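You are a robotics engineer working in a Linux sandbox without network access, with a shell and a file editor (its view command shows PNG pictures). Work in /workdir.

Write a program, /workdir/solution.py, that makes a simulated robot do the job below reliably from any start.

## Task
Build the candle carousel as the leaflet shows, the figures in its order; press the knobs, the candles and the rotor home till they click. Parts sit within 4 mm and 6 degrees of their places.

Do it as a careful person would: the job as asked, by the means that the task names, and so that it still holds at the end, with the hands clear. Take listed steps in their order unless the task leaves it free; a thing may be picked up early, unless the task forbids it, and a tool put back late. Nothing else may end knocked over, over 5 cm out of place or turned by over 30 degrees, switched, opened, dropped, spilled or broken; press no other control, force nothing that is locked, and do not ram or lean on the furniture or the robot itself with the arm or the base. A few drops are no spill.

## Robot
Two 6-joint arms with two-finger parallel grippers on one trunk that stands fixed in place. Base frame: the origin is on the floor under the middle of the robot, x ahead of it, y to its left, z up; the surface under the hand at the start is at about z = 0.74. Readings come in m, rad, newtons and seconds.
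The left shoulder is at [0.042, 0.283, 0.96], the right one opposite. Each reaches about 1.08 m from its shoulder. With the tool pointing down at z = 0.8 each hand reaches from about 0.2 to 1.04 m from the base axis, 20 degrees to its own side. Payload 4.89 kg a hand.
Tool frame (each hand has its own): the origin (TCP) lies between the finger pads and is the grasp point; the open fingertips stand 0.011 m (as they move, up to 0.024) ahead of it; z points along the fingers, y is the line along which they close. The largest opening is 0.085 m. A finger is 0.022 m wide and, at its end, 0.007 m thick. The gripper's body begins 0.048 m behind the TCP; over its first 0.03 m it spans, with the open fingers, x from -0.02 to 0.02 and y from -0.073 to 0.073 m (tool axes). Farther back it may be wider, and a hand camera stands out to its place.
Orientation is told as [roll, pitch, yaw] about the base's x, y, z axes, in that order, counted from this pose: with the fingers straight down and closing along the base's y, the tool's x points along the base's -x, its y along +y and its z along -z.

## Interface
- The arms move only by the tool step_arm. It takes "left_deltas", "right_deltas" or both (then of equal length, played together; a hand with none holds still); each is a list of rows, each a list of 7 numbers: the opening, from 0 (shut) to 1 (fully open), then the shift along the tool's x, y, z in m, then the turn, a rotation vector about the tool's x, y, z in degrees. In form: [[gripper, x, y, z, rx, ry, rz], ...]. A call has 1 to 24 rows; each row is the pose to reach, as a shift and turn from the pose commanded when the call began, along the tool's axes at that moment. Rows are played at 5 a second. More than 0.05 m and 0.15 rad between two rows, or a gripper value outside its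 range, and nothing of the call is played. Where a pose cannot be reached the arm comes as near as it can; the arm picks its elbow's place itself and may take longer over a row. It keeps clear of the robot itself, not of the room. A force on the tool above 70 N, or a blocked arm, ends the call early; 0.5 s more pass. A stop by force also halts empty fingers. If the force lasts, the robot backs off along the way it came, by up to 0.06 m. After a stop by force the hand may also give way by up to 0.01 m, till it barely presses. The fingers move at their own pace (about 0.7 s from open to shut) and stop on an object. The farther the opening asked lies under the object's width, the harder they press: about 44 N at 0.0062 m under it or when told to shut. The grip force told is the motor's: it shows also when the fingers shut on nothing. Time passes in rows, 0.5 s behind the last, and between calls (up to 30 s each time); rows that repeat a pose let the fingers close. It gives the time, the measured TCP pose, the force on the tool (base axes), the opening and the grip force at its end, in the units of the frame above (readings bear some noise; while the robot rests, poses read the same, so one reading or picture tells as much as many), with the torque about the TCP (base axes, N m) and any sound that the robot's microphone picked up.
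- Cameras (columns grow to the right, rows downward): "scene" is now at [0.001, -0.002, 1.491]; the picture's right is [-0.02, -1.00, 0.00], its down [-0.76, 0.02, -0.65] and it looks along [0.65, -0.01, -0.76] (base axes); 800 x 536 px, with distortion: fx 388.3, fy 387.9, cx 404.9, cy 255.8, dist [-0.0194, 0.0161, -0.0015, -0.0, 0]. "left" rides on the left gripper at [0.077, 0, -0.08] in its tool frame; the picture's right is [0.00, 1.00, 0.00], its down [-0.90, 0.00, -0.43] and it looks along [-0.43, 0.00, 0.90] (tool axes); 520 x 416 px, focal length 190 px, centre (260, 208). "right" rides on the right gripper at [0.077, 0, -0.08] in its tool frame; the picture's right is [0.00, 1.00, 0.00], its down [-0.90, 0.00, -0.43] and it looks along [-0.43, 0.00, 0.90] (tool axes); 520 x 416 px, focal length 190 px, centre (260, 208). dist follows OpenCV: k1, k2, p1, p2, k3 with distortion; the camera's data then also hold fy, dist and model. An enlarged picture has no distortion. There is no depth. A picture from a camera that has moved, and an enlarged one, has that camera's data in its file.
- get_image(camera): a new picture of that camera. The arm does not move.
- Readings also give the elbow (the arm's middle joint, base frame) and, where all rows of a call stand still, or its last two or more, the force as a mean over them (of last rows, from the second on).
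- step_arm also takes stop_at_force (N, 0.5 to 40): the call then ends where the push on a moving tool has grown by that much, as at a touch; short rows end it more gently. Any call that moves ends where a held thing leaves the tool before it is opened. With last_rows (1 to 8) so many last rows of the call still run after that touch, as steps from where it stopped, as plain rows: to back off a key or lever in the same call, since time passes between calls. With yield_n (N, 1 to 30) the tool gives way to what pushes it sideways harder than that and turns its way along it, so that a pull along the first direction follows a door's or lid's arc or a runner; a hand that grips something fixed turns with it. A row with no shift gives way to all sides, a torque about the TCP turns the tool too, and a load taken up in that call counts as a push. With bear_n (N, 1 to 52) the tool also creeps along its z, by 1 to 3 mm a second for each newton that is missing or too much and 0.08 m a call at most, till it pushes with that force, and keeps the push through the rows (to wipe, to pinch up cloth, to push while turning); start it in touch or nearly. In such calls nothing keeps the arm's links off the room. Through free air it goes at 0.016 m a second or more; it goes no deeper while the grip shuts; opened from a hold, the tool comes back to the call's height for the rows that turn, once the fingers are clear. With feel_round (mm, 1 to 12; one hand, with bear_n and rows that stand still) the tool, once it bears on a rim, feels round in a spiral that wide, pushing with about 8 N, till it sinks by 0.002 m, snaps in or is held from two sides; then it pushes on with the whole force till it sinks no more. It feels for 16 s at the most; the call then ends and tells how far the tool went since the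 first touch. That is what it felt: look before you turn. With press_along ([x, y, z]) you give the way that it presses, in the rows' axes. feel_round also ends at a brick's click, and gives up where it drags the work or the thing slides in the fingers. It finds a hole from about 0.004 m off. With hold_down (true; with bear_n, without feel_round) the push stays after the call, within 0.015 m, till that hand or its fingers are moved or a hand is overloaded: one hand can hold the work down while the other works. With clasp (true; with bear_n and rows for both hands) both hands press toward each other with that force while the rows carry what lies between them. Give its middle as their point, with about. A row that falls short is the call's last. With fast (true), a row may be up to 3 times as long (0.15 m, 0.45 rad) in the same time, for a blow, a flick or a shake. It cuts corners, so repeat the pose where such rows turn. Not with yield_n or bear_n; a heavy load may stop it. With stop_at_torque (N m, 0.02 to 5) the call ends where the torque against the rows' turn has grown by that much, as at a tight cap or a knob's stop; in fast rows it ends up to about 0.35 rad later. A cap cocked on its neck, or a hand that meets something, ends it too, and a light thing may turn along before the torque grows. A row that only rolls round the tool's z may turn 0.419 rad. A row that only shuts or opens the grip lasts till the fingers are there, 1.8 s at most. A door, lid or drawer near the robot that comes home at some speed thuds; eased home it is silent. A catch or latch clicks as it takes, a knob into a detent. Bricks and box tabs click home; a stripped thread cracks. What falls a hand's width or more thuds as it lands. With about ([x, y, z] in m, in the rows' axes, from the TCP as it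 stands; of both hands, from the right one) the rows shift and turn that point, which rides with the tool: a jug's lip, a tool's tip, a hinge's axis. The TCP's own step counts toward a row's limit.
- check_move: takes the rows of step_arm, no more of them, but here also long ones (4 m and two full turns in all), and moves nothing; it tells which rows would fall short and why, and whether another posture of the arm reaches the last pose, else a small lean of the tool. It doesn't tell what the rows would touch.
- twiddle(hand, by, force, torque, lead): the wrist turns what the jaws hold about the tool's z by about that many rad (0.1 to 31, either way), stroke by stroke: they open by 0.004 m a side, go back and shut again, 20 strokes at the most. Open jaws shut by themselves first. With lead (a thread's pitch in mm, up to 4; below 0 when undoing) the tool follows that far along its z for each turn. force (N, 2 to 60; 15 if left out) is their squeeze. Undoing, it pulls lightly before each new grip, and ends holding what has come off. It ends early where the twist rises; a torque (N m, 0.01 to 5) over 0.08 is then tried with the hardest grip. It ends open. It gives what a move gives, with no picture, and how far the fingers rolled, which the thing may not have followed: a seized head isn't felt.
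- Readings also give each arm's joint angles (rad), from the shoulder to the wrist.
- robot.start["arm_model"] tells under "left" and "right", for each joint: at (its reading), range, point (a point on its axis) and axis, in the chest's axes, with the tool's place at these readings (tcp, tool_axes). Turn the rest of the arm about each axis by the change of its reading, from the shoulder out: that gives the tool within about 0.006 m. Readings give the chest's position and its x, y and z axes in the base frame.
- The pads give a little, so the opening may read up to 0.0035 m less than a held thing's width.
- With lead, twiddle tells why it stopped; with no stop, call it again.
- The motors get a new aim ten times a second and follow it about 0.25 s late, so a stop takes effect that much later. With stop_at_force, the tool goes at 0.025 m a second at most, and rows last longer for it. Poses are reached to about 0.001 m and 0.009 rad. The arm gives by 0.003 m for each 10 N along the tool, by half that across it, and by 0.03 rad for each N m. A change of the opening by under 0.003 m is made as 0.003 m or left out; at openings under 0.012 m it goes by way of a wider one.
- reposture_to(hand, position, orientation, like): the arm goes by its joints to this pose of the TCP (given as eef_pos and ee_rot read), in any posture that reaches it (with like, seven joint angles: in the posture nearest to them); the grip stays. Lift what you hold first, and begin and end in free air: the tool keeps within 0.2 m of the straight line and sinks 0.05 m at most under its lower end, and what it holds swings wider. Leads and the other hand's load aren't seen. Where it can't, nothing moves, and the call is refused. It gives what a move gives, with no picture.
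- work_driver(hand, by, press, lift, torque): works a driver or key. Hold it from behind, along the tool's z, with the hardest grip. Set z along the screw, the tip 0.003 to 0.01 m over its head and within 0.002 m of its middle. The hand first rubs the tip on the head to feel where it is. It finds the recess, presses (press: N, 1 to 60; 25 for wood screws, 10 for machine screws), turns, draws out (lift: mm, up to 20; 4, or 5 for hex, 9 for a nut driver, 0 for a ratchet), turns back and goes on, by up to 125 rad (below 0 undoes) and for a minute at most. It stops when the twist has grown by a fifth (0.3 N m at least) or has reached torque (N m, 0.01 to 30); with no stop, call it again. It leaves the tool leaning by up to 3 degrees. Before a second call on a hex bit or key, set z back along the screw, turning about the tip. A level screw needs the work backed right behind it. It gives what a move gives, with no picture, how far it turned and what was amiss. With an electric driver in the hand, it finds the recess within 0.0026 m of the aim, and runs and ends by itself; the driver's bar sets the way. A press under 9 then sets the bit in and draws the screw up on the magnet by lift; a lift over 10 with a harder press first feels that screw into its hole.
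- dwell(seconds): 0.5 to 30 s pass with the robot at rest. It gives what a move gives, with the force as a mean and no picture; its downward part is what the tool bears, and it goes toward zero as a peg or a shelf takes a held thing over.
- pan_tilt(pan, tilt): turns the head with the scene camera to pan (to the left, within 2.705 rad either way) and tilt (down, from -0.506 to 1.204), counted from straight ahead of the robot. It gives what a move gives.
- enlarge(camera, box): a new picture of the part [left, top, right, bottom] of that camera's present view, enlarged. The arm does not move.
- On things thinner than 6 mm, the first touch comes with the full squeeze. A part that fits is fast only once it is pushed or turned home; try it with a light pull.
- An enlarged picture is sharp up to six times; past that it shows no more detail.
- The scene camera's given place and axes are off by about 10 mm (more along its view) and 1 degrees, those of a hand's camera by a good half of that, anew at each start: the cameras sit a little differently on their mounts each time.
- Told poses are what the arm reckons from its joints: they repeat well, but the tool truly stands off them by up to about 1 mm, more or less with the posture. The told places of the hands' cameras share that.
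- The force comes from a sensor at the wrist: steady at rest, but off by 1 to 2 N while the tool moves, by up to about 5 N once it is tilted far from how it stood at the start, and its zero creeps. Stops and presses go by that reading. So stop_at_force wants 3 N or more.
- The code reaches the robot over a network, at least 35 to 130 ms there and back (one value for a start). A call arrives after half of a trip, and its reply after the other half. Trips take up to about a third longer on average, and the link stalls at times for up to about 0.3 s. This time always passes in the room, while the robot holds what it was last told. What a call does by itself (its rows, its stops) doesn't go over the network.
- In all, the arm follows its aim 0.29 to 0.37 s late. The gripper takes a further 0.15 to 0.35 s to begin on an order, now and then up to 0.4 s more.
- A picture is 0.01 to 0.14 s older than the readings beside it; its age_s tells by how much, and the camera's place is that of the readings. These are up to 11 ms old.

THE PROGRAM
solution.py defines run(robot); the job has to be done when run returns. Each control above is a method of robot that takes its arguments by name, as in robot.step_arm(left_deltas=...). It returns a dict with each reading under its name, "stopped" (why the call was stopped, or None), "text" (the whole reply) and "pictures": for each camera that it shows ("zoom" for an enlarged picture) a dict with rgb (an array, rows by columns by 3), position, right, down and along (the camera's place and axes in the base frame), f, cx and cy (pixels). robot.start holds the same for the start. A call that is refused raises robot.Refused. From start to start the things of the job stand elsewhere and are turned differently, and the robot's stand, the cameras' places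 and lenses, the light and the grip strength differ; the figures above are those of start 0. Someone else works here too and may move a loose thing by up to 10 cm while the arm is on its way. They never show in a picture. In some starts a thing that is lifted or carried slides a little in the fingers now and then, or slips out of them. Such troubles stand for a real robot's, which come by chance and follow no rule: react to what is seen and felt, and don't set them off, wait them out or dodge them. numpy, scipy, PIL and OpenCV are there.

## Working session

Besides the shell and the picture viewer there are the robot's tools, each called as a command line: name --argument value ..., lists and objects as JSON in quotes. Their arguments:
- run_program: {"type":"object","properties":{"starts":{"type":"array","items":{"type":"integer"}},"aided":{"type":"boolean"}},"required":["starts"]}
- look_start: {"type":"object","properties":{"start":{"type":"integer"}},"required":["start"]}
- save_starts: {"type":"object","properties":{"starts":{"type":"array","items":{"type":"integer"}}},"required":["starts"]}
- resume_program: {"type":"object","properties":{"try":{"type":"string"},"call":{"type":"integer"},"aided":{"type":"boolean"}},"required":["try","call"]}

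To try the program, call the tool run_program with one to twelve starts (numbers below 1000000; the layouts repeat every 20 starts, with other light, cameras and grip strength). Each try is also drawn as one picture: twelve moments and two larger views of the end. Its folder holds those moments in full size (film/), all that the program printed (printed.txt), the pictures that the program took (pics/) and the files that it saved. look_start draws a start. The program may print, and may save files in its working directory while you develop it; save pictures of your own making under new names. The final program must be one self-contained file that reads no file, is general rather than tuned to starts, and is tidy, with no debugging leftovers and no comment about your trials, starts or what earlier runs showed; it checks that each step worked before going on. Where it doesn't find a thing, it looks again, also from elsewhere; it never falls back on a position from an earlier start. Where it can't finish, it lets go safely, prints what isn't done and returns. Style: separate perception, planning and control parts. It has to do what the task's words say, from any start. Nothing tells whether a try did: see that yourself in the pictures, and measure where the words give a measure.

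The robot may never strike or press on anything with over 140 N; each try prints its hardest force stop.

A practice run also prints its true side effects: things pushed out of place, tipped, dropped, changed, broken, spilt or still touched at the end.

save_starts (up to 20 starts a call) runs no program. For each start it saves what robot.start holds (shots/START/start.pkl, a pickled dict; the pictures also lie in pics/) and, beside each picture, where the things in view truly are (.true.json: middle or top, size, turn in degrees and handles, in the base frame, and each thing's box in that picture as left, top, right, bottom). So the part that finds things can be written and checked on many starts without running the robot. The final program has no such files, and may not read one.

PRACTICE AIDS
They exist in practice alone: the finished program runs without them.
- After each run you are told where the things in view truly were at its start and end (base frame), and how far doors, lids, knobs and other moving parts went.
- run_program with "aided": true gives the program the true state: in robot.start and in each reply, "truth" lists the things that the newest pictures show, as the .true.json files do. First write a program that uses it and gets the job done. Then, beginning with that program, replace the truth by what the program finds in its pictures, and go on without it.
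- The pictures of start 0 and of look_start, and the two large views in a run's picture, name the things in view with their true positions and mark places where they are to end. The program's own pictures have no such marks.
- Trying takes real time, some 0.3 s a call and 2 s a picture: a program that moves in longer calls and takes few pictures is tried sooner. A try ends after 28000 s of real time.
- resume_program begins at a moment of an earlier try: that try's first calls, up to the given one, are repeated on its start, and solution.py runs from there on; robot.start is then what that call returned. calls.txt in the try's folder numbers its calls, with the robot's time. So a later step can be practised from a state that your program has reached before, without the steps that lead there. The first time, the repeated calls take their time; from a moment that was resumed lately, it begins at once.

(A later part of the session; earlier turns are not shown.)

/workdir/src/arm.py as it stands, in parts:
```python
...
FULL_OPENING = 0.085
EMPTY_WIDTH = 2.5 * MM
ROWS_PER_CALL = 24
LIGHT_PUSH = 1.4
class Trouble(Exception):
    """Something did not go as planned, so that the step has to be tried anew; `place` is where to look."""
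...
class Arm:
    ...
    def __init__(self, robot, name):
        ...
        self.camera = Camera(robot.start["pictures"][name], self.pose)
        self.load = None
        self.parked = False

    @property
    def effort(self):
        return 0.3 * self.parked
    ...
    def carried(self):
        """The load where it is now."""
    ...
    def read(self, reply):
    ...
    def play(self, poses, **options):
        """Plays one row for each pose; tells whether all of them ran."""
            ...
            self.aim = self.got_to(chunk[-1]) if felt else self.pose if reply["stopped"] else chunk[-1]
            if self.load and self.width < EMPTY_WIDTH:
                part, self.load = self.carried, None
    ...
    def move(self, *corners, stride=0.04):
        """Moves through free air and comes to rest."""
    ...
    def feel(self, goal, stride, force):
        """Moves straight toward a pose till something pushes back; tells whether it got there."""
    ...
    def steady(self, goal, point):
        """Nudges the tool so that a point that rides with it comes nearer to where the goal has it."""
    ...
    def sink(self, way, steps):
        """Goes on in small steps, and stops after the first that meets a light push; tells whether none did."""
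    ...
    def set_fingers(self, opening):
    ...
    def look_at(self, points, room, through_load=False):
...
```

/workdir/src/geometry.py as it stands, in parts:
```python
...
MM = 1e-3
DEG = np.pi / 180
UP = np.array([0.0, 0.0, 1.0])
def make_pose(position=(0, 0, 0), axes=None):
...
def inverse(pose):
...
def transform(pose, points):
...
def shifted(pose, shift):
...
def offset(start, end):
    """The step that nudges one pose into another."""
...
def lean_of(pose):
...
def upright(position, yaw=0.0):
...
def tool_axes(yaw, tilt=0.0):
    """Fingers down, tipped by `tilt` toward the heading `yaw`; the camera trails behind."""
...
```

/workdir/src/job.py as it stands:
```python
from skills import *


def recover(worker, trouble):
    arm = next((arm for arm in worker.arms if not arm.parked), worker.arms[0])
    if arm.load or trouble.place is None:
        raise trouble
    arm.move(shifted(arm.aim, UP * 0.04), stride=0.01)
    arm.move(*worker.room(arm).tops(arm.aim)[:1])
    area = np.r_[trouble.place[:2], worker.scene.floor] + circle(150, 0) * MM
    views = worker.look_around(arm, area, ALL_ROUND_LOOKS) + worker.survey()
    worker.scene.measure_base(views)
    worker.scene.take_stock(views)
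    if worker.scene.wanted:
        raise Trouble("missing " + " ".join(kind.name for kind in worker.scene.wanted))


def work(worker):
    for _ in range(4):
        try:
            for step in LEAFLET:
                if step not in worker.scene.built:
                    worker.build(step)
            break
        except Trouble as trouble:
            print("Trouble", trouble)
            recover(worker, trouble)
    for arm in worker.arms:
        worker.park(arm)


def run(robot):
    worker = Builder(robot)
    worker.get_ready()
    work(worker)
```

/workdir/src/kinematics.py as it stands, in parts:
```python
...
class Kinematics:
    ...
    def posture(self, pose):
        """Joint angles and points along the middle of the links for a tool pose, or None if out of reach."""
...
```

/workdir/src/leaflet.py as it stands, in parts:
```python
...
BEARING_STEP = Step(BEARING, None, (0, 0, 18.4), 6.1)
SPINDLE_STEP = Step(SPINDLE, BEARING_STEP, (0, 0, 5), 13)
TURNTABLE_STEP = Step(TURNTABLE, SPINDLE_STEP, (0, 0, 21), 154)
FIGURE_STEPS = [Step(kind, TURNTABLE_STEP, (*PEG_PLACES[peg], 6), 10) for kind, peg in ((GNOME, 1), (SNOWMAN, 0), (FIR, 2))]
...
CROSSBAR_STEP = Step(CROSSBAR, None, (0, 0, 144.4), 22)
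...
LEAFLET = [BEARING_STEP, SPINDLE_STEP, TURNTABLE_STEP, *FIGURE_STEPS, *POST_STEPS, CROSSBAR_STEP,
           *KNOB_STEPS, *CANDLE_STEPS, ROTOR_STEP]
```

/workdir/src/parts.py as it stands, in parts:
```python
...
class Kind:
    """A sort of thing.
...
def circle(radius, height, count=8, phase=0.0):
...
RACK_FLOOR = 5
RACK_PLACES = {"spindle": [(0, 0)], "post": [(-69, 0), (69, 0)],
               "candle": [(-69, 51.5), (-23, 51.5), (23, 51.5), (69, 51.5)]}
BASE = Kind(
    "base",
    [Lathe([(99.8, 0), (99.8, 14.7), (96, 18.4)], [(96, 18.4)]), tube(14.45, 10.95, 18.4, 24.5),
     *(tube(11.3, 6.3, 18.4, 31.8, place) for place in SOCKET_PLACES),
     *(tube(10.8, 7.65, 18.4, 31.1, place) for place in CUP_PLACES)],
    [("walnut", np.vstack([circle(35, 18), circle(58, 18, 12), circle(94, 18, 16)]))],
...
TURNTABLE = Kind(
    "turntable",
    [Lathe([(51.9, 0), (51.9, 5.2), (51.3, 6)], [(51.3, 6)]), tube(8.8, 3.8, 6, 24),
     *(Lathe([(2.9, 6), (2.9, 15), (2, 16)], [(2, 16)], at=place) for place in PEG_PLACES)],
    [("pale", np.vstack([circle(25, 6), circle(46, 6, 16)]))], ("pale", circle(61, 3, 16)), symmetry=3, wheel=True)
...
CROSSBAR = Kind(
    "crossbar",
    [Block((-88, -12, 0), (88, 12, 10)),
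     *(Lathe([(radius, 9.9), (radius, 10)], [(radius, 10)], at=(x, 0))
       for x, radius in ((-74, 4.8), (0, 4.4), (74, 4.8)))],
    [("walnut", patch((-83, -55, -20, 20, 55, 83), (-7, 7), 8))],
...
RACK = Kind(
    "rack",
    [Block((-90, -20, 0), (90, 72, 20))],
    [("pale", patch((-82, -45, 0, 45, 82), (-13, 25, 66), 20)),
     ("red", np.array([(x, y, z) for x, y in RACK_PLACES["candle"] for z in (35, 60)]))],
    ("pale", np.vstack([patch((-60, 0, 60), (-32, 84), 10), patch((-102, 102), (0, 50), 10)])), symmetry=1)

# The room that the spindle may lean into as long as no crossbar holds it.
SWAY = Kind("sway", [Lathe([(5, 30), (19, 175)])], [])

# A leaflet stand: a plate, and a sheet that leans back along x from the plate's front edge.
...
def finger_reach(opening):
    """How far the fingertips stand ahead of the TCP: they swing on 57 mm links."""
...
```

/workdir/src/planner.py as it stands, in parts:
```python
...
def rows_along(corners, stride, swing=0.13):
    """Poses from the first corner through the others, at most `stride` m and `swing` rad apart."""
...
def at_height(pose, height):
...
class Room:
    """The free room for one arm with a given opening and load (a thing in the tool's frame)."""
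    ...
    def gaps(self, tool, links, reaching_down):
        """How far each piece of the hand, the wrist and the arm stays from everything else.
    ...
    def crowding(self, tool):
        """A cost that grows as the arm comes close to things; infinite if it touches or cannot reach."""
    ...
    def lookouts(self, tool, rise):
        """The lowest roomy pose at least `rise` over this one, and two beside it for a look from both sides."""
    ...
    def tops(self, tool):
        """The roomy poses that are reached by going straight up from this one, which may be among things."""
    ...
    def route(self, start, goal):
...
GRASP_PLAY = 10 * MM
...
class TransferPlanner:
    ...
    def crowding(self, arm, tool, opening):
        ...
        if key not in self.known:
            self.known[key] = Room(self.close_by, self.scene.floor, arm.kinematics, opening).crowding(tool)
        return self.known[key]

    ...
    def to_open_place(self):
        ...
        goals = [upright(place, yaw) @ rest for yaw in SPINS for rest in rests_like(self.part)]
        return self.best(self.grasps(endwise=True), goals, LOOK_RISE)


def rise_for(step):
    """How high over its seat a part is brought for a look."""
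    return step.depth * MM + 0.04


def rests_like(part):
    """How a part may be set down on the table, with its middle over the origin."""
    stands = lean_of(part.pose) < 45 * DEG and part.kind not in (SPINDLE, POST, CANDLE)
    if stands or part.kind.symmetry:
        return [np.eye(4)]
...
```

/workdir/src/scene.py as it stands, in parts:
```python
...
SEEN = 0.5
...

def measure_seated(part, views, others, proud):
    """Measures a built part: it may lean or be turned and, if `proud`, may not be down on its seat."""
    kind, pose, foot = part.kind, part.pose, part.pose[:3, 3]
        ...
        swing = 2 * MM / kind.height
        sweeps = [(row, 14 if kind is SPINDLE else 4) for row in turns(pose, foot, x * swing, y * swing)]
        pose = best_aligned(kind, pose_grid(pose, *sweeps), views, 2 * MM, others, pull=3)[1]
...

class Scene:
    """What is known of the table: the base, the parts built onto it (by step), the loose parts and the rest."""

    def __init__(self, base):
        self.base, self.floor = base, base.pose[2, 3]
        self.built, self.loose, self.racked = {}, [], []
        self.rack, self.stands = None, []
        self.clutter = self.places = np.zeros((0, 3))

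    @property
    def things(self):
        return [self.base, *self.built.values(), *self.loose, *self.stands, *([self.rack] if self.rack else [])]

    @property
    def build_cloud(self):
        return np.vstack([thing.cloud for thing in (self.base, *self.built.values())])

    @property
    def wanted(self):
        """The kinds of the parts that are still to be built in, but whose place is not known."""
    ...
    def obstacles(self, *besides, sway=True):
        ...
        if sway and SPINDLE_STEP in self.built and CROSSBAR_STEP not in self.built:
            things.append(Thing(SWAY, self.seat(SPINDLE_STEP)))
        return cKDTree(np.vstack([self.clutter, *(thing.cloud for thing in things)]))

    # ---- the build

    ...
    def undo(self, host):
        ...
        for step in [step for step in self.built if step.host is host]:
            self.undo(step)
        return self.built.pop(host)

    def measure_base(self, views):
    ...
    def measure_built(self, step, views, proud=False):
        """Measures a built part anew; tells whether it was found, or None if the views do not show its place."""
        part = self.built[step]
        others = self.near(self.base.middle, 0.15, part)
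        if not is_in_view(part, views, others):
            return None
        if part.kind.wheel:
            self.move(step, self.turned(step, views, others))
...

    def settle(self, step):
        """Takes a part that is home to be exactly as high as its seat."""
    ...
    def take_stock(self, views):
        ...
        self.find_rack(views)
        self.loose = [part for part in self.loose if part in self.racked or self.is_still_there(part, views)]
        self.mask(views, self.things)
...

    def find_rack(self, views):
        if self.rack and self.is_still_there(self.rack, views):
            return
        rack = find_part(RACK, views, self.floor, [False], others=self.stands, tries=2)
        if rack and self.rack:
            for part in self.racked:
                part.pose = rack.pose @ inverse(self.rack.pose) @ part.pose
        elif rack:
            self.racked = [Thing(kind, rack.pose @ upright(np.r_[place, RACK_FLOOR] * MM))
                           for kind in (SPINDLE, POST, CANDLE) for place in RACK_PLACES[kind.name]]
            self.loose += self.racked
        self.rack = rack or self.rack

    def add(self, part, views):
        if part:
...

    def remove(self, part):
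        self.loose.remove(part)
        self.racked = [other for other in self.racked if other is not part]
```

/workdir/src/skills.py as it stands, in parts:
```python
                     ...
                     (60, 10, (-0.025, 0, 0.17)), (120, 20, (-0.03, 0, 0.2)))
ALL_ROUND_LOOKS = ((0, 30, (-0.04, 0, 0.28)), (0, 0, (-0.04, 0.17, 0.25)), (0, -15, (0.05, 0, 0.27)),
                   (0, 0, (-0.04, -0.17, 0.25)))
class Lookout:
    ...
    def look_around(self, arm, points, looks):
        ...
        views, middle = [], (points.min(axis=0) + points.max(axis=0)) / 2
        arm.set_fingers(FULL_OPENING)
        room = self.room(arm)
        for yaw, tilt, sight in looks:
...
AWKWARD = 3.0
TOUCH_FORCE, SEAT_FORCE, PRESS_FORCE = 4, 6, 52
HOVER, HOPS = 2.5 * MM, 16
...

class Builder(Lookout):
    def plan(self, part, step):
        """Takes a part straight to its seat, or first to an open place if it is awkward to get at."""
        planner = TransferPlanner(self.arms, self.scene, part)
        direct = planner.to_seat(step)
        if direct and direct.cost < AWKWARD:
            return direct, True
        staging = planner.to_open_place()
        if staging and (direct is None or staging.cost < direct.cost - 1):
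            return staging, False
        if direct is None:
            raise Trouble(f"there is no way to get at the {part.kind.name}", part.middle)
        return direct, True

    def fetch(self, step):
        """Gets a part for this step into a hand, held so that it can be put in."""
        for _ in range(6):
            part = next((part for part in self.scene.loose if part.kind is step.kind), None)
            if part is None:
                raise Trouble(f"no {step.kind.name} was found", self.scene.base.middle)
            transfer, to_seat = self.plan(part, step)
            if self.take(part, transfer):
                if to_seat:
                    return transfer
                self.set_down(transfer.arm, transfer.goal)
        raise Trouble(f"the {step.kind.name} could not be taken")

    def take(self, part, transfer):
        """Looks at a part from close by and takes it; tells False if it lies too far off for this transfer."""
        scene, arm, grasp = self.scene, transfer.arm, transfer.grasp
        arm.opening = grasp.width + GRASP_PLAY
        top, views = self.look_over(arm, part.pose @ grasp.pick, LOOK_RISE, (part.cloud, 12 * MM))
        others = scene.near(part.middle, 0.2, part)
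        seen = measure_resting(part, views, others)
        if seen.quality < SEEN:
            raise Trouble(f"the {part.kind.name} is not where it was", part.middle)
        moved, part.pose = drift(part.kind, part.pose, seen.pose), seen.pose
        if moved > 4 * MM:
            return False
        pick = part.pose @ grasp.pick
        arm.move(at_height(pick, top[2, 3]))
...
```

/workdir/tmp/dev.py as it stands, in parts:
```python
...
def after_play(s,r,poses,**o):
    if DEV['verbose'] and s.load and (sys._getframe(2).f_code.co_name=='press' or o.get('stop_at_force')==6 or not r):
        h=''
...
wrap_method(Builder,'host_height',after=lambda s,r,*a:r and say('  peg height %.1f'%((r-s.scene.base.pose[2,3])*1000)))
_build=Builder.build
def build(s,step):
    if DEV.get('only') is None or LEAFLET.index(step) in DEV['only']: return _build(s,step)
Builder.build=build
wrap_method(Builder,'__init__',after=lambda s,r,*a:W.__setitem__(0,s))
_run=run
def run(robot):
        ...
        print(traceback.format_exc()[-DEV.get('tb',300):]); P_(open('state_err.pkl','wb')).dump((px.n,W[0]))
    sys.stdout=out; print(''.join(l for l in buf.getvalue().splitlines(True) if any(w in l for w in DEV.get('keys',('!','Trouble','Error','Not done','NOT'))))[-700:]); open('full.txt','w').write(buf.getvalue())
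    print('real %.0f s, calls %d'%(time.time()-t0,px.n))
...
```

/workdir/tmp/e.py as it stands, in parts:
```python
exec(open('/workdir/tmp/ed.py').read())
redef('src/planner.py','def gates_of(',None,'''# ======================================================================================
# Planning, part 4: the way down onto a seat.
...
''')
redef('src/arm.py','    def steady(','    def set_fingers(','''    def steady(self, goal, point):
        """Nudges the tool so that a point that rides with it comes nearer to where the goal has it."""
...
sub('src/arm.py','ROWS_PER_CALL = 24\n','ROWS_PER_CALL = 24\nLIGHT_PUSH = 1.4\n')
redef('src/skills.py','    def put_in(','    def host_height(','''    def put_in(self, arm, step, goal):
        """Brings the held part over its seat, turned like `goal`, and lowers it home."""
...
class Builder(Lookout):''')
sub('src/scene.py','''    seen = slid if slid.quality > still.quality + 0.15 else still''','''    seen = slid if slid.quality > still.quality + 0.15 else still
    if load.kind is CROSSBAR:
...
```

```bash
cd /workdir && cp -r src tmp/src_v2 && python - <<'E'
exec(open('tmp/ed.py').read())
sub('src/parts.py','''# The room that the spindle may lean into as long as no crossbar holds it.
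SWAY = Kind("sway", [Lathe([(5, 30), (19, 175)])], [])
''','''# The room that the spindle may lean into as long as no crossbar holds it, and that which the figures go round in.
SWAY = Kind("sway", [Lathe([(5, 30), (19, 175)])], [])
ROUND = Kind("round", [Lathe([(48, 6), (48, 21), (45, 44), (42, 53), (37, 58)])], [])
''')
# ---- scene
sub('src/scene.py','''def measure_seated(part, views, others, proud):
    """Measures a built part: it may lean or be turned and, if `proud`, may not be down on its seat."""''','''def measure_seated(part, views, others, proud, sway):
    """Measures a built part, which may be turned and, if `proud`, not be down; a tall one's top may be `sway` off."""''')
sub('src/scene.py','''        sweeps = [(row, 14 if kind is SPINDLE else 4) for row in turns(pose, foot, x * swing, y * swing)]''','''        sweeps = [(row, round(sway / (2 * MM))) for row in turns(pose, foot, x * swing, y * swing)]''')
redef('src/scene.py','class Scene:','    @property\n    def things','''class Scene:
    """What is known of the table: the base, the parts built onto it (by step), the loose parts and the rest."""

    def __init__(self, base):
        self.base, self.floor = base, base.pose[2, 3]
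        self.built, self.pressed, self.loose = {}, {}, []
        self.rack, self.stands = None, []
        self.clutter = self.places = np.zeros((0, 3))

    @property
    def open_steps(self):
        return [step for step in LEAFLET if step not in self.built or step.clicks and step not in self.pressed]

    @property
    def racked(self):
        return [part for part in self.loose if self.rack and not lies(part.pose)
                and RACK.hull.distance(transform(inverse(self.rack.pose), part.pose[:3, 3])) < 0]

''')
sub('src/scene.py','''            things.append(Thing(SWAY, self.seat(SPINDLE_STEP)))
''','''            things.append(Thing(SWAY, self.seat(SPINDLE_STEP)))
        if all(step in self.built for step in FIGURE_STEPS):
            things.append(Thing(ROUND, self.built[TURNTABLE_STEP].pose))
''')
sub('src/scene.py','''            self.undo(step)
        return self.built.pop(host)''','''            self.undo(step)
        self.pressed.pop(host, None)
        return self.built.pop(host)''')
sub('src/scene.py','''        part = self.built[step]
        others = self.near(self.base.middle, 0.15, part)
        if not is_in_view(part, views, others):
            return None
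''','''        part, sway = self.built[step], (28 if step is SPINDLE_STEP else 8) * MM
        others = self.near(self.base.middle, 0.15, part)
        if step is SPINDLE_STEP and CROSSBAR_STEP in self.built:
            self.move(step, self.seat(step))
            sway = 2 * MM
        if not is_in_view(part, views, others):
            return None
''')
sub('src/scene.py','measure_seated(part, views, others, proud)\n        if','measure_seated(part, views, others, proud, sway)\n        if')
redef('src/scene.py','    def find_rack(self','    def add(self','''    def find_rack(self, views):
        if self.rack and self.is_still_there(self.rack, views):
            return
        rack = find_part(RACK, views, self.floor, [False], others=self.stands, tries=2)
        if rack and self.rack:
            for part in self.racked:
                part.pose = rack.pose @ inverse(self.rack.pose) @ part.pose
        elif rack:
            self.loose += [Thing(kind, rack.pose @ upright(np.r_[place, RACK_FLOOR] * MM))
                           for kind in (SPINDLE, POST, CANDLE) for place in RACK_PLACES[kind.name]]
        self.rack = rack or self.rack

''')
redef('src/scene.py','\n    def remove(self',None,'')
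# ---- planner
sub('src/planner.py','''            self.known[key] = Room(self.close_by, self.scene.floor, arm.kinematics, opening).crowding(tool)
''','''            failures = sum(np.linalg.norm(offset(pose, tool) / np.repeat((0.03, 0.4), 3)) < 1 for pose in arm.failed_at)
            self.known[key] = Room(self.close_by, self.scene.floor, arm.kinematics, opening).crowding(tool) + 2 * failures
''')
sub('src/planner.py','''        return self.best(self.grasps(endwise=True), goals, LOOK_RISE)
''','''        return self.best(self.grasps(endwise=True), goals, LOOK_RISE)

    def onto_top(self):
        """An arm, and the pose in which its shut fingertips rest on the part's top; or None."""
        top = transform(self.part.pose, UP * (self.part.kind.height + finger_reach(0)))
        options = itertools.product(self.arms, (make_pose(top, tool_axes(yaw)) for yaw in SPINS))
        costs = [(self.crowding(arm, tool, 0) + arm.effort, arm, tool) for arm, tool in options]
        for cost, arm, tool in sorted(costs, key=lambda option: option[0]):
            if cost < np.inf and self.room(arm, 0).route(arm.aim, shifted(tool, UP * 0.02)):
                return arm, tool
        return None
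''')
# ---- arm
sub('src/arm.py','''        self.load = None
        self.parked = False
''','''        self.load = self.taken_from = None
        self.parked, self.failed_at = False, []
''')
E
python - <<'E'
exec(open('/workdir/tmp/ed.py').read())
sub('src/skills.py','''        arm.set_fingers(FULL_OPENING)
        room = self.room(arm)''','''        if not arm.load:
            arm.set_fingers(FULL_OPENING)
        room = self.room(arm)''')
sub('src/skills.py','''ALL_ROUND_LOOKS =''','''INSPECTION_LOOKS = ((-70, 25, (-0.04, 0, 0.26)), (-10, 40, (-0.04, 0, 0.26)), (50, 35, (-0.04, 0, 0.26)),
                    (110, 25, (-0.04, 0, 0.26)), (0, -20, (0.04, 0, 0.26)))
ALL_ROUND_LOOKS =''')
redef('src/skills.py','class Builder(Lookout):',None,'''class Builder(Lookout):
    def build(self, step):
        """Does one step of the leaflet, or what is left of it, and checks the result."""
        if step not in self.scene.built:
            transfer = self.fetch(step)
            self.put_in(transfer.arm, step, transfer.goal)
            self.check(transfer.arm, step)
        if step.clicks and step not in self.scene.pressed:
            self.check(self.press_from_above(step), step)

    # ---- taking and setting down

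    def fetch(self, step):
        """Gets a part for this step into a hand, held so that it can be put in; gives the way to its seat."""
        for _ in range(8):
            arm = next((arm for arm in self.arms if arm.load), None)
            if arm:
                transfer = arm.load.kind is step.kind and TransferPlanner([arm], self.scene, arm.carried).to_seat(step)
                if transfer:
                    return transfer
                self.put_away(arm)
            part = next((part for part in self.scene.loose if part.kind is step.kind), None)
            if part is None:
                raise Trouble(f"no {step.kind.name} was found", self.scene.base.middle)
            transfer, to_seat = self.plan(part, step)
            if self.take(part, transfer) and not to_seat:
                self.set_down(transfer.arm, transfer.goal)
        raise Trouble(f"the {step.kind.name} could not be taken")

    def plan(self, part, step):
        """Takes a part straight to its seat, or first to an open place if it is awkward to get at."""
        planner = TransferPlanner(self.arms, self.scene, part)
        direct = planner.to_seat(step)
        if direct and direct.cost < AWKWARD:
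            return direct, True
        staging = planner.to_open_place()
        if staging and (direct is None or staging.cost < direct.cost - 1):
            return staging, False
        if direct is None:
            raise Trouble(f"there is no way to get at the {part.kind.name}", part.middle)
        return direct, True

    def take(self, part, transfer):
        """Looks at a part from close by and takes it; tells False if it lies too far off for this transfer."""
        scene, arm, grasp = self.scene, transfer.arm, transfer.grasp
        arm.opening = grasp.width + GRASP_PLAY
        top, views = self.look_over(arm, part.pose @ grasp.pick, LOOK_RISE, (part.cloud, 12 * MM))
        others = scene.near(part.middle, 0.2, part)
        seen = measure_resting(part, views, others)
        if seen.quality < SEEN:
            part.quality = 0
            raise Trouble(f"the {part.kind.name} is not where it was", part.middle)
        moved, part.pose = drift(part.kind, part.pose, seen.pose), seen.pose
        if moved > 4 * MM:
            return False
        pick = part.pose @ grasp.pick
        arm.move(at_height(pick, top[2, 3]))
        if not arm.feel(pick, 5 * MM, TOUCH_FORCE):
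            arm.failed_at.append(pick)
            raise Trouble("the fingers met something", part.middle)
        last_view = arm.look_at(part.cloud, 5 * MM)
        if fit(part, [last_view], table_freedom(part, MM), others=others).quality < 0.6 * seen.quality:
            raise Trouble(f"the {part.kind.name} has been moved", part.middle)
        part.pose = fit(part, [*views, last_view], table_freedom(part, MM), others=others).pose
        self.grip(arm, part, grasp)
        arm.feel(shifted(arm.aim, UP * 0.025), 5 * MM, 12)
        return True

    def grip(self, arm, part, grasp):
        arm.set_fingers(0)
        if abs(arm.width - grasp.width) > 3.5 * MM:
            arm.failed_at.append(arm.aim)
            arm.set_fingers(grasp.width + GRASP_PLAY)
            raise Trouble(f"the fingers missed the {part.kind.name}", part.middle)
        self.scene.loose.remove(part)
        pads = transform(inverse(part.pose) @ arm.pose, UP * 15 * MM)
        held = Thing(part.kind, inverse(arm.pose) @ part.pose)
        arm.load = Thing(part.kind, settled_in_hand(held, UP * np.clip(pads[2], 0, part.kind.height)))
        arm.load = measure_gripped(arm.load, arm.look_at(arm.carried.cloud, 5 * MM, through_load=True))
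        arm.taken_from, arm.load_width = arm.carried.pose, arm.width

    def check_load(self, arm):
        """Looks whether the part has slid in the fingers, and allows for it; tells by how much."""
        before = arm.load
        arm.load = measure_held(before, arm.look_at(arm.carried.cloud, 10 * MM, through_load=True))
        return drift(before.kind, before.pose, arm.load.pose)

    def let_go(self, arm, push=0.0):
        """Eases off till the arm gives by `push` at most, opens a little and draws off; gives the part as it was left."""
        arm.play([at_height(arm.aim, max(arm.aim[2, 3], arm.pose[2, 3] - push))])
        part, arm.load = arm.carried, None
        arm.set_fingers(arm.width + RELEASE_PLAY)
        arm.move(shifted(arm.aim, -0.06 * arm.aim[:3, 2] if part.kind is TURNTABLE else UP * 0.03), stride=0.01)
        return part

    def set_down(self, arm, goal):
        self.travel(arm, shifted(goal @ inverse(arm.load.pose), UP * LOOK_RISE))
        self.check_load(arm)
        tool = goal @ inverse(arm.load.pose)
        arm.move(shifted(tool, UP * 0.03))
        arm.feel(shifted(tool, UP * 4 * MM), 5 * MM, TOUCH_FORCE)
        arm.feel(shifted(tool, -UP * 3 * MM), 1 * MM, TOUCH_FORCE)
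        self.scene.loose.insert(0, self.let_go(arm))

    def put_away(self, arm):
        """Sets the load down in an open place, or else where it was taken from."""
        transfer = TransferPlanner([arm], self.scene, arm.carried).to_open_place()
        self.set_down(arm, transfer.goal if transfer else arm.taken_from)

    # ---- putting in

    def put_in(self, arm, step, goal):
        """Brings the held part over its seat, turned like `goal`, and lowers it home."""
        scene = self.scene
        gates, seat = gates_of(scene, step)
        top, views = self.look_over(arm, goal @ inverse(arm.load.pose), rise_for(step), (scene.build_cloud, 5 * MM),
                                    (transform(*gates[0])[None], 25 * MM))
        self.measure_build(supports_of(step), views)
        near = tool_for(arm, gates_of(scene, step)[0][0][0], goal, 0.015)
        arm.move(at_height(near, top[2, 3]), near, stride=0.02)
        if self.check_load(arm) > 3 * MM:
            raise Trouble(f"the {step.kind.name} slid in the fingers")
        if step.host is TURNTABLE_STEP:
            scene.measure_built(step.host, [*views, arm.look_at(scene.built[step.host].cloud, 5 * MM)])
        gates, seat = gates_of(scene, step)
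        arm.clicked, aside = False, np.zeros(3)
        for gate, point in gates:
            aside = self.thread(arm, step, goal, gate, point, aside)
        seat = shifted(seat, aside)
        if step.host is TURNTABLE_STEP:
            arm.feel(tool_for(arm, seat, goal, 0.7 * MM), 1 * MM, TOUCH_FORCE)
        elif arm.feel(tool_for(arm, seat, goal, 3 * MM), 3 * MM, SEAT_FORCE):
            arm.feel(tool_for(arm, seat, goal, -4 * MM), 1 * MM, SEAT_FORCE)
        if step.clicks:
            self.press(arm, GRIP_PRESS_FORCE, 2 * MM)
        if (inverse(seat) @ arm.carried.pose)[2, 3] > min(0.6 * step.depth, 8) * MM:
            arm.failed_at.append(arm.aim)
            raise Trouble(f"the {step.kind.name} does not go down", scene.base.middle)
        scene.built[step] = self.let_go(arm, 3 * MM * step.clicks)
        if step.clicks and arm.clicked:
            scene.pressed[step] = True

    def thread(self, arm, step, goal, gate, point, expected):
        """Feels a point of the part past a tip or a mouth, trying aside if it catches; gives how far aside."""
        search = HoleSearch(expected)
        for _ in range(HOPS):
            aside = search.best_spot()
            above = tool_for(arm, shifted(gate, aside), goal, HOVER)
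            if arm.feel(above, 3 * MM, TOUCH_FORCE):
                arm.steady(above, transform(arm.load.pose, point))
                before = self.host_height(arm, step)
                if arm.sink(-gate[:3, 2] * (HOVER + 3.5 * MM), 4) and before - self.host_height(arm, step) < 2 * MM:
                    return aside
            search.rule_out(transform(arm.carried.pose, point) - transform(gate, point))
            arm.play([at_height(arm.aim, above[2, 3] + 0.5 * MM)])
            if step.kind is CROSSBAR:
                self.check_load(arm)
        arm.failed_at.append(arm.aim)
        raise Trouble(f"the {step.kind.name} does not go in", self.scene.base.middle)

    def host_height(self, arm, step):
        """The turntable gives way to a push too light to be felt, so its height is watched; other hosts are firm."""
        if step.host is not TURNTABLE_STEP:
            return 0.0
        turntable = self.scene.built[TURNTABLE_STEP]
        view = arm.look_at(turntable.cloud, 5 * MM)
        return peg_height(turntable, np.array(step.place) * MM, view, self.scene.near(turntable.middle, 0.15, turntable))

    def press(self, arm, force, travel):
        """Pushes straight down, a little harder each time, till it clicks or that force or travel is reached."""
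        lowest = arm.pose[2, 3] - travel
        for _ in range(20):
            if arm.clicked or arm.force[2] > force or arm.pose[2, 3] < lowest:
                return
            arm.play(rows_along([arm.aim, shifted(arm.aim, -UP * 1.5 * MM)], 1.01 * MM))

    def press_from_above(self, step):
        """Presses a part home with the shut fingertips; gives the arm that did it."""
        found = TransferPlanner(self.arms, self.scene, self.scene.built[step]).onto_top()
        if found is None:
            raise Trouble(f"there is no room to press the {step.kind.name}", self.scene.base.middle)
        arm, tool = found
        arm.opening, arm.clicked = 0.0, False
        self.travel(arm, shifted(tool, UP * 0.02))
        arm.feel(shifted(tool, -UP * 4 * MM), 2 * MM, TOUCH_FORCE)
        self.press(arm, TOP_PRESS_FORCE, 10 * MM)
        self.scene.pressed[step] = arm.clicked
        arm.move(shifted(tool, UP * 0.015), stride=0.01)
        return arm

    def check(self, arm, step):
        """Looks whether the part of this step is home."""
        scene = self.scene
        _, views = self.look_over(arm, arm.aim, 0.025, (scene.build_cloud, 5 * MM), (scene.built[step].cloud, 10 * MM))
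        self.measure_build([each for each in supports_of(step) if each is not BEARING_STEP], views)
        if not (scene.measure_built(step, views, proud=True) and scene.is_home(step)):
            raise Trouble(f"the {step.kind.name} is not home", scene.base.middle)
        scene.settle(step)
''')
sub('src/skills.py','TOUCH_FORCE, SEAT_FORCE, PRESS_FORCE = 4, 6, 52','TOUCH_FORCE, SEAT_FORCE, GRIP_PRESS_FORCE, TOP_PRESS_FORCE = 4, 6, 30, 50')
sub('src/scene.py','if part in self.racked or self.is_still_there(part, views)]','if part.quality and part in self.racked or self.is_still_there(part, views)]')
sub('src/arm.py','''            if self.load and self.width < EMPTY_WIDTH:''','''            if self.load and (self.width < 0.45 * self.load_width or "left the tool" in str(reply["stopped"])):''')
sub('src/arm.py','EMPTY_WIDTH = 2.5 * MM\n','')
sub('src/arm.py','self.load = self.taken_from = None','self.load = self.load_width = self.taken_from = None')
sub('src/skills.py','''        self.scene.loose.remove(part)
        pads''','''        self.scene.loose.remove(part)
        arm.load_width = arm.width
        pads''')
sub('src/skills.py','arm.taken_from, arm.load_width = arm.carried.pose, arm.width','arm.taken_from = arm.carried.pose')
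open('/workdir/src/job.py','w').write('''from skills import *
# ======================================================================================
# The job: the leaflet step by step, with a fresh look at everything whenever a step fails.
# ======================================================================================

TRIES_PER_STEP = 7


class Job(Builder):
    @property
    def working_arm(self):
        return max(self.arms, key=lambda arm: (bool(arm.load), not arm.parked))

    def draw_back(self, arm):
        """Takes the hand, with its load, slowly up and out of the work."""
        for top in self.room(arm).tops(arm.aim)[:1]:
            if top[2, 3] > arm.aim[2, 3]:
                arm.feel(top, 5 * MM, 15)

    def inspect(self, arm):
        """Looks at the build from all round and strikes the steps whose parts are not home; gives the views."""
        views = self.look_around(arm, self.scene.build_cloud, INSPECTION_LOOKS)
        self.scene.review_build(views)
        return views

    def recover(self, trouble):
        arm, scene = self.working_arm, self.scene
        self.draw_back(arm)
        views = []
        if trouble.place is not None:
            area = np.r_[trouble.place[:2], scene.floor] + circle(150, 0) * MM
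            views = self.look_around(arm, area, ALL_ROUND_LOOKS)
            views += self.inspect(arm)
        if views and not arm.load:
            scene.take_stock(views + self.survey())

    def work(self):
        """Builds till an inspection finds all parts home, or till a step has failed too often."""
        failures, trouble = Counter(), None
        while max(failures.values(), default=0) < TRIES_PER_STEP:
            try:
                if trouble:
                    self.recover(trouble)
                trouble = None
                while self.scene.open_steps:
                    self.build(self.scene.open_steps[0])
                self.inspect(self.working_arm)
                if not self.scene.open_steps:
                    return
                raise Trouble("not all parts are home", self.scene.base.middle)
            except Trouble as newest:
                print(f"Trouble: {newest}.")
                failures[next(iter(self.scene.open_steps), None)] += 1
                trouble = newest

    def finish(self):
        for arm in self.arms:
            if arm.load:
                self.put_away(arm)
            self.park(arm)


def run(robot):
    job = Job(robot)
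    job.get_ready()
    job.work()
    job.finish()
''')
sub('src/scene.py','''    def settle(self, step):''','''    def review_build(self, views):
        """Measures the whole build anew; parts that are not home count as loose, or as lost if they are not seen."""
        if self.measure_base(views) is False:
            base = find_part(BASE, views, self.floor, [False], others=self.stands, tries=2)
            if base:
                self.move(None, nearest_turn(base, self.base.pose))
        for step in LEAFLET:
            found = self.measure_built(step, views, proud=True) if step in self.built else None
            if found and self.is_home(step):
                self.settle(step)
            elif found is not None:
                part = self.undo(step)
                self.loose += [part] * found

    def settle(self, step):''')
# dev
t=open('/workdir/tmp/dev.py').read()
t=t.replace("""_build=Builder.build
def build(s,step):
    if DEV.get('only') is None or LEAFLET.index(step) in DEV['only']: return _build(s,step)
Builder.build=build
""","""_open=Scene.open_steps.fget
Scene.open_steps=property(lambda s:[x for x in _open(s) if DEV.get('only') is None or LEAFLET.index(x) in DEV['only']])
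def vis(T): return (inverse(W[0].scene.base.pose)@T)[:3,3]*1000
wrap_method(Scene,'is_home',after=lambda s,r,step:say('  home' if r else '  NOT HOME',step.kind.name,dvec(np.eye(4),inverse(s.seat(step))@s.built[step].pose)))
wrap_method(Scene,'undo',before=lambda s,step:say('  UNDO',step.kind.name))
wrap_method(Builder,'press_from_above',after=lambda s,r,step:say('  TOP PRESS',step.kind.name,r.clicked))
NREC=[0]
def before_recover(s,trouble):
    NREC[0]+=1
    with open('state_r%d.pkl'%NREC[0],'wb') as f: P_(f).dump((PX[0].n,s))
    if NREC[0]>DEV.get('maxrec',99): raise Halt
def after_recover(s,r,trouble):
    say(' recovered; loose:',[(t.kind.name,(t.middle*1000).round().tolist(),round(lean_of(t.pose)/DEG)) for t in s.scene.loose if t not in s.scene.racked],'WANTED' if s.scene.wanted and not s.working_arm.load else '',[k.name for k in s.scene.wanted])
    if DEV.get('halt_lost') and s.scene.wanted and not s.working_arm.load: raise Halt
wrap_method(Job,'recover',before=before_recover,after=after_recover)
STOCK=[]
def before_stock(s,views,*a):
    STOCK.append(1)
    with open('stock_%d.pkl'%len(STOCK),'wb') as f: P_(f).dump((PX[0].n,(s,[vrec(v) for v in views])))
wrap_method(Scene,'take_stock',before=before_stock)
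""").replace("            work(w)","            w.work(); w.finish()")
t=t.replace("(sys._getframe(2).f_code.co_name=='press' or o.get('stop_at_force')==6 or not r):","(o.get('stop_at_force')==6 or not r) or sys._getframe(2).f_code.co_name=='press':").replace("h=''\n","h=vis(s.pose)\n")
t=t.replace("    sys.stdout=out;","    if PX[0].last: print('END t=%.0f'%max(e[3].get('t',0) for e in px.log), 'open',[x.kind.name for x in W[0].scene.open_steps] if W[0].scene else None)\n    sys.stdout=out;")
open('/workdir/tmp/dev.py','w').write(t)
E
cd /workdir && ./mk "DEV['keys']=('Trouble','Error','NOT','END','TOP','WANTED'); DEV['halt_lost']=True; DEV['maxrec']=5" && cat > tmp/mkscenes.py <<'E'
# builds Job states for the 20 layouts from the saved surveys (no close calibration)
exec(open('/workdir/tmp/st.py').read())
import multiprocessing as mp
class Rb:
    def __init__(s,k): s.start=pickle.load(open(f'shots/{k}/start.pkl','rb'))
def one(k):
    j=Job(Rb(k)); L=pickle.load(open(f'runs/{"009" if k<10 else "010"}_start{k}/log.pkl','rb'))
    cams={a.name:a.camera for a in j.arms}; V=[View(c,cams[c['hand']],c['w']) for c in L]
    base=find_base(list(cams.values()),V); j.scene=Scene(base); Scene.take_stock.__closure__; 
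    os.chdir('/tmp'); j.scene.take_stock(V); os.chdir('/workdir')
    for a in j.arms: a.robot=None; a.aim=a.pose=make_pose(PARKING_PLACE*(1,a.kinematics.side,1),tool_axes(0)); a.parked=True
    with open(f'tmp/job_{k}.pkl','wb') as f: P_(f).dump((0,j))
    return k,[x.name for x in j.scene.wanted],len(j.scene.racked)
DEV['verbose']=False
if __name__=='__main__':
    for k in map(int,sys.argv[1:]): t=time.time(); print(one(k),round(time.time()-t),flush=True)
E
(python tmp/mkscenes.py 0 1 2 3 4 5 6 7 8 9 > tmp/o1.txt 2>&1 & python tmp/mkscenes.py 10 11 12 13 14 15 16 17 18 19 > tmp/o2.txt 2>&1; wait); cat tmp/o1.txt tmp/o2.txt | grep -v "^\[" | tr '\n' ' '
```

```text
2328 lines
(0, [], 7) 24 (1, [], 7) 23 (2, [], 7) 21 (3, [], 7) 22 (4, [], 7) 21 (5, [], 7) 22 (6, [], 7) 22 (7, [], 7) 23 (8, [], 7) 25 (9, [], 7) 23 (10, [], 7) 23 (11, [], 7) 23 (12, [], 7) 21 (13, [], 7) 23 (14, [], 7) 22 (15, [], 7) 23 (16, [], 7) 25 (17, [], 7) 23 (18, [], 7) 26 (19, [], 7) 22 
```

```bash
cd /workdir && cat > tmp/p4.py <<'E'
exec(open('/workdir/tmp/st.py').read())
M.say=lambda *a:None
def job(k): return U_(open(f'/workdir/tmp/job_{k}.pkl','rb')).load()[1]
def hold(j,part,tr):
    a=tr.arm; j.scene.loose.remove(part); a.load=Thing(part.kind,inverse(tr.grasp.hold)); a.width=tr.grasp.width; a.aim=a.pose=shifted(part.pose@tr.grasp.pick,UP*.025)
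    for o in j.arms:
        o.parked=o is not a
        if o is not a: o.aim=o.pose=make_pose(PARKING_PLACE*(1,o.kinematics.side,1),tool_axes(0))
def drop(j,tr):
    a=tr.arm; a.aim=a.pose=shifted(tr.goal@tr.grasp.hold,UP*.05); k=a.load.kind; a.load=None; a.opening=tr.grasp.width+RELEASE_PLAY; return Thing(k,tr.goal)
def sim(j,step,out):
    S=j.scene
    for _ in range(3):
        part=next(p for p in S.loose if p.kind is step.kind)
        try: tr,direct=j.plan(part,step)
        except Trouble as e: out.append('%s:FAIL'%step.kind.name[:4]); S.loose.remove(part); S.built[step]=Thing(step.kind,S.seat(step)); return
        hold(j,part,tr)
        if direct:
            t2=TransferPlanner([tr.arm],S,tr.arm.carried).to_seat(step)
            out.append('%s%s%.1f%s'%(step.kind.name[:3],tr.arm.name[0].upper(),tr.cost,'' if t2 else '!!'))
            S.built[step]=drop(j,t2 or tr)
            if step.clicks and not TransferPlanner(j.arms,S,S.built[step]).onto_top(): out.append('NOTOP')
            return
        out.append('stage%.1f'%tr.cost); S.loose.insert(0,drop(j,tr))
if __name__=='__main__' and sys.argv[0].endswith('p4.py'):
    for k in map(int,sys.argv[1:]):
        j=job(k); out=[]; t=time.time()
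        for step in LEAFLET: sim(j,step,out)
        print(k,' '.join(out),'%.0fs'%(time.time()-t),flush=True)
E
(python tmp/p4.py 0 1 2 3 4 5 6 7 8 9 > tmp/o1.txt 2>&1 & python tmp/p4.py 10 11 12 13 14 15 16 17 18 19 > tmp/o2.txt 2>&1; wait); cat tmp/o1.txt tmp/o2.txt
```

```text
0 beaR0.5 spiR0.2 turR1.0 gnoR0.9 snoR0.8 firR1.1 posR0.3 posR0.3 croR0.8 knoR0.8 knoR0.9 canR0.4 canR0.4 canR0.4 canR0.3 rotR0.3 15s
1 beaL3.4 spiL0.2 turL0.9 gnoR1.1 snoL1.5 firL0.8 posL0.3 posL0.3 croL0.5 knoR1.7 stage0.4 knoR0.7 canL0.7 canL0.3 canL0.4 canL0.3 rotL0.2 31s
2 beaR0.5 spiR0.2 turR1.0 gnoR0.9 stage32.3 snoR0.8 firR1.0 posR0.3 posR0.3 croR0.7 knoR0.9 knoR1.4 canR0.5 canR0.6 canR0.4 canR0.3 rotR0.3 16s
3 beaL0.5 spiL0.4 turL0.9 gnoL0.8 snoL0.8 firL0.8 posL0.4 posL0.4 croL0.4 knoL0.8 knoL0.7 canL0.7 canL0.4 canL0.6 canL0.4 rotL0.2 16s
4 beaR0.5 spiR0.2 turR0.9 stage10.3 gnoR0.8 snoR1.1 firR0.8 posR0.3 posR0.3 croR0.5 knoR0.7 knoR1.0 cand:FAIL cand:FAIL canR0.4 canR0.5 rotR0.3 96s
5 beaR0.5 spiR0.2 turR0.9 gnoR0.8 snoL1.3 firL0.8 posR0.6 posR0.3 croR1.4 knoR0.8 knoR2.7 canR0.6 canR0.5 canR0.4 canR0.6 rotR0.3 19s
6 beaR0.5 spiR0.2 turR0.9 stage0.7 gnoR0.8 snoR1.5 firR1.0 posR0.3 posR0.3 croR0.4 knoR0.8 knoR0.9 canR0.5 canR0.4 canR0.4 canR0.4 rotR0.2 18s
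7 beaR0.5 spiR0.2 turR0.9 gnoR0.8 snoR1.0 firR1.2 posR0.3 posR0.4 croR0.4 knoR0.8 knoR1.0 canR0.5 canR0.4 canR0.4 canR0.4 rotR0.4 22s
8 beaR0.5 spiR0.2 turR1.0 gnoL1.7 snoL1.1 firR1.2 posR0.3 posR0.3 croR0.4 knoL1.1 knoR1.0 canR0.6 canR0.4 canR0.4 canR0.6 rotR0.2 46s
9 beaL0.5 spiL0.4 turL0.9 gnoL0.8 snoL0.9 firR1.6 posR0.3 posR0.3 croR0.7 knoR0.8 knoR0.7 canR0.5 canR0.4 canR0.4 canL0.7 rotL0.2 19s
10 beaR0.5 spiR0.2 turR0.9 gnoR0.8 snoR1.2 firR0.8 posR0.3 posR0.3 croR0.4 knoR0.7 knoR2.4 canR0.5 canR0.5 canR0.4 canR0.6 rotL0.6 15s
11 beaR0.5 spiR0.2 turR1.0 gnoR0.8 snoR0.8 firR1.2 posR0.3 posR0.3 croR1.3 knoR0.9 knoR1.0 canR0.5 canR0.4 canR0.4 canR0.4 rotR0.3 14s
12 beaR0.5 spiR0.2 turR1.0 gnoR0.8 snoR0.8 firR1.5 posR0.3 posR0.3 croR0.5 knoR0.7 stage1.1 knoR0.7 canR0.6 canR0.4 canR0.4 canR1.6 rotR0.3 14s
13 beaR0.5 spiR0.2 turR1.0 gnoR2.4 stage0.7 snoL1.3 firL0.8 posL0.4 posL0.3 croL0.4 knoL0.9 stage2.1 knoR0.7 canR0.6 canR0.5 canR0.4 canL0.7 rotL0.2 20s
14 beaR0.5 spiR0.2 turR1.0 gnoR0.8 snoR0.8 firR1.0 posR0.3 posR0.3 croR0.5 knoR0.9 stage1.1 knoR1.0 canR0.5 canR0.7 canR0.4 canR0.4 rotR0.2 14s
15 beaR0.5 spiR0.2 turR0.9 gnoR0.9 snoR0.8 firR0.8 posR0.3 posR0.3 croR0.4 knoR0.8 knoR1.1 canR0.5 canR0.5 canR0.4 canR0.6 rotR0.3 18s
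16 beaR0.5 spiR0.2 turR0.9 gnoR0.8 snoR0.9 firR1.2 posR0.3 posR0.3 croR3.6 knoR0.9 knoR2.3 canR0.4 canR0.4 canR0.4 canR0.4 rotR0.3 20s
17 beaR0.5 spiR0.2 turR0.9 stage3.0 gnoR0.8 snoR0.8 firR1.7 posR0.3 posR0.3 croR0.6 knoR0.7 knoR0.7 canR0.6 canR0.5 canR0.4 canR0.6 rotR0.3 25s
18 beaL0.5 spiL0.3 turL0.9 gnoL0.8 snoL0.9 firL0.8 posL0.4 posL0.3 croL0.4 knoL0.7 knoR1.3 canR0.5 canR0.5 canR0.4 canR0.4 rotR0.4 20s
19 beaR0.5 spiR0.2 turR0.9 gnoR0.8 snoR1.2 firR1.0 posR0.3 posR0.3 croR0.4 knoR0.7 knoR0.7 canR0.5 canR0.5 canR0.4 canR0.6 rotR0.3 19s
```

```bash
cd /workdir && cat > tmp/p5.py <<'E'
exec(open('/workdir/tmp/p4.py').read().split("if __name__=='__main__' and")[0])
N='body conn cam brkt pad fing link knuck pad fing link knuck wrist arm'.split()
def why(j,step,n=6):
    S=j.scene; part=next(p for p in S.loose if p.kind is step.kind); P=TransferPlanner(j.arms,S,part); rows=[]
    G=grasps_of(part); opts=sorted(P.options(G,[S.seat(step)@upright((0,0,0),y) for y in SPINS]),key=lambda o:o.cost); print(len(opts),'options')
    seen=set()
    for g in G:
        for a in j.arms:
            room=Room(P.close_by,S.floor,a.kinematics,g.width+RELEASE_PLAY); p=S.seat(step)@g.hold; q=a.kinematics.posture(p)
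            if q is None: continue
            Gp=room.gaps(p,q[1],True); rows.append((Gp.min(),a.name,eul(p),[(N[i],round(Gp[i]*1000)) for i in np.argsort(Gp)[:3] if Gp[i]<.02],'look',P.room(a,g.width,g.hold).lookouts(p,rise_for(step)) is not None, 'shaft %.1f'%P.shaft(a,p,g.width+RELEASE_PLAY,rise_for(step),g.hold)[1]))
    for r in sorted(rows,key=lambda r:-r[0])[:n]: print('   ',r[1:])
def plot(S,f='tmp/a.png'):
    im=np.full((800,1000,3),255,np.uint8); C=S.obstacles().data; C=C[np.argsort(C[:,2])]
    for p in C: cv2.circle(im,(int(500-p[1]*900),int(1000-p[0]*900)),2,tuple(int(x) for x in cv2.applyColorMap(np.uint8([[np.clip((p[2]-.74)*900,0,255)]]),cv2.COLORMAP_JET)[0,0]),-1)
    cv2.imwrite(f,im)
if __name__=='__main__' and sys.argv[0].endswith('p5.py'):
    j=job(int(sys.argv[1])); out=[]; i=int(sys.argv[2])
    for step in LEAFLET[:i]: sim(j,step,out)
    print(j.scene.seat(LEAFLET[i])[:3,3]*1000); why(j,LEAFLET[i],10); plot(j.scene)
E
python tmp/p5.py 4 11
```

```text
[595.9 -19.7 758.1]
244 options
    ('right', '-49/30/-0', [('pad', 20)], 'look', True, 'shaft 0.1')
    ('left', '-49/30/-0', [('pad', 20)], 'look', True, 'shaft 0.1')
    ('right', '-34/30/-0', [('pad', 19)], 'look', True, 'shaft 0.1')
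    ('left', '-34/30/-0', [('pad', 19)], 'look', True, 'shaft 0.1')
    ('right', '-34/15/-0', [('pad', 18), ('fing', 19)], 'look', True, 'shaft 0.1')
    ('left', '-34/15/-0', [('pad', 18), ('fing', 19)], 'look', True, 'shaft 0.1')
    ('right', '-19/30/-0', [('pad', 14), ('fing', 16)], 'look', True, 'shaft 0.1')
    ('left', '-19/30/-0', [('pad', 14), ('fing', 16)], 'look', True, 'shaft 0.1')
    ('right', '-64/30/-0', [('link', 14), ('pad', 16), ('fing', 18)], 'look', True, 'shaft 0.3')
    ('left', '-64/30/-0', [('link', 14), ('pad', 16), ('fing', 18)], 'look', True, 'shaft 0.3')
```

View /workdir/tmp/a.png

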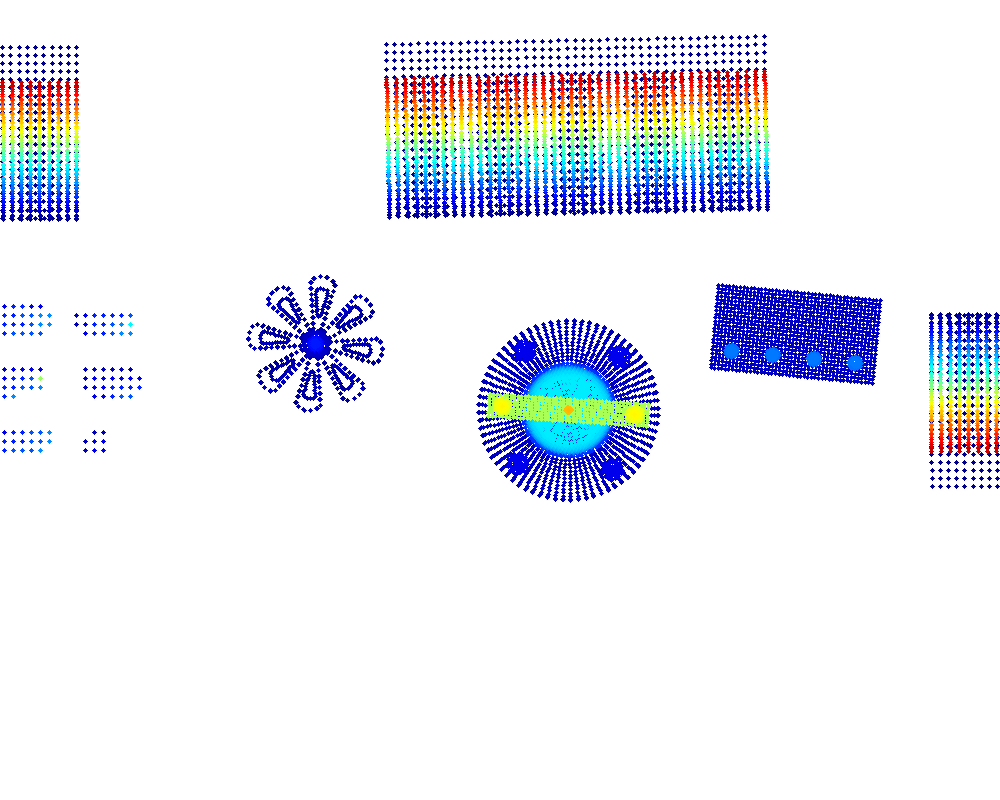

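```bash
cd /workdir && cat > tmp/p6.py <<'E'
exec(open('/workdir/tmp/p5.py').read().split("if __name__=='__main__' and")[0].replace("""exec(open('/workdir/tmp/p4.py').read().split(\"""","")) if 0 else None
exec(open('/workdir/tmp/p4.py').read().split("if __name__=='__main__' and")[0])
j=job(int(sys.argv[1])); out=[]; i=int(sys.argv[2])
for step in LEAFLET[:i]: sim(j,step,out)
step=LEAFLET[i];S=j.scene; part=next(p for p in S.loose if p.kind is step.kind); P=TransferPlanner(j.arms,S,part)
for a in j.arms: print(a.name,a.aim[:3,3],eul(a.aim),a.kinematics.posture(a.aim)[0]/DEG)
opts=sorted(P.options(grasps_of(part),[S.seat(step)@upright((0,0,0),y) for y in SPINS]),key=lambda o:o.cost)
for o in opts[:14]:
    a,g=o.arm,o.grasp; pick=part.pose@g.pick; ap,t=P.shaft(a,pick,g.width+GRASP_PLAY,LOOK_RISE); ag,l=P.shaft(a,o.goal@g.hold,g.width+RELEASE_PLAY,rise_for(step),g.hold)
    print(a.name,eul(pick),eul(o.goal@g.hold),'%.1f %.1f %.1f'%(o.cost,t,l),ap is not None and ag is not None and (bool(P.room(a,g.width,g.hold).route(pick,ag)),bool(P.room(a,g.width+GRASP_PLAY).route(a.aim,ap))),len(P.room(a,g.width+GRASP_PLAY).tops(a.aim)))
E
python tmp/p6.py 4 11
```

```text
right [ 0.7 -0.2  1. ] 116/80/0 [  -7.7   45.7   68.1   41.3   35.4 -165.5]
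left [0.4 0.6 1.2] -0/-0/0 [-52.8 -18.   96.6  78.5  90.  -52.8]
right -5/15/0 -19/15/-0 0.2 0.1 0.1 (True, False) 10
right -5/15/0 -34/15/-0 0.2 0.1 0.1 (True, False) 10
right -5/30/0 -19/30/-0 0.3 0.1 0.1 (True, False) 10
right -5/30/0 -4/30/-0 0.3 0.1 0.1 (True, False) 10
right -5/30/0 -34/30/-0 0.3 0.1 0.1 (True, False) 10
right 10/15/0 -19/15/-0 0.3 0.1 0.1 (True, False) 10
right -20/15/0 -19/15/-0 0.3 0.1 0.1 (True, False) 10
right 10/15/0 -34/15/-0 0.3 0.1 0.1 (True, False) 10
right -20/15/0 -34/15/-0 0.3 0.1 0.1 (True, False) 10
right -5/15/0 -49/15/-0 0.3 0.1 0.3 (True, False) 10
right -5/30/0 -49/30/-0 0.3 0.1 0.1 (True, False) 10
right -5/15/0 -4/15/-0 0.3 0.1 0.1 (True, False) 10
right 25/15/0 -19/15/-0 0.3 0.1 0.1 (True, False) 10
right 25/15/0 -34/15/-0 0.3 0.1 0.1 (True, False) 10
```

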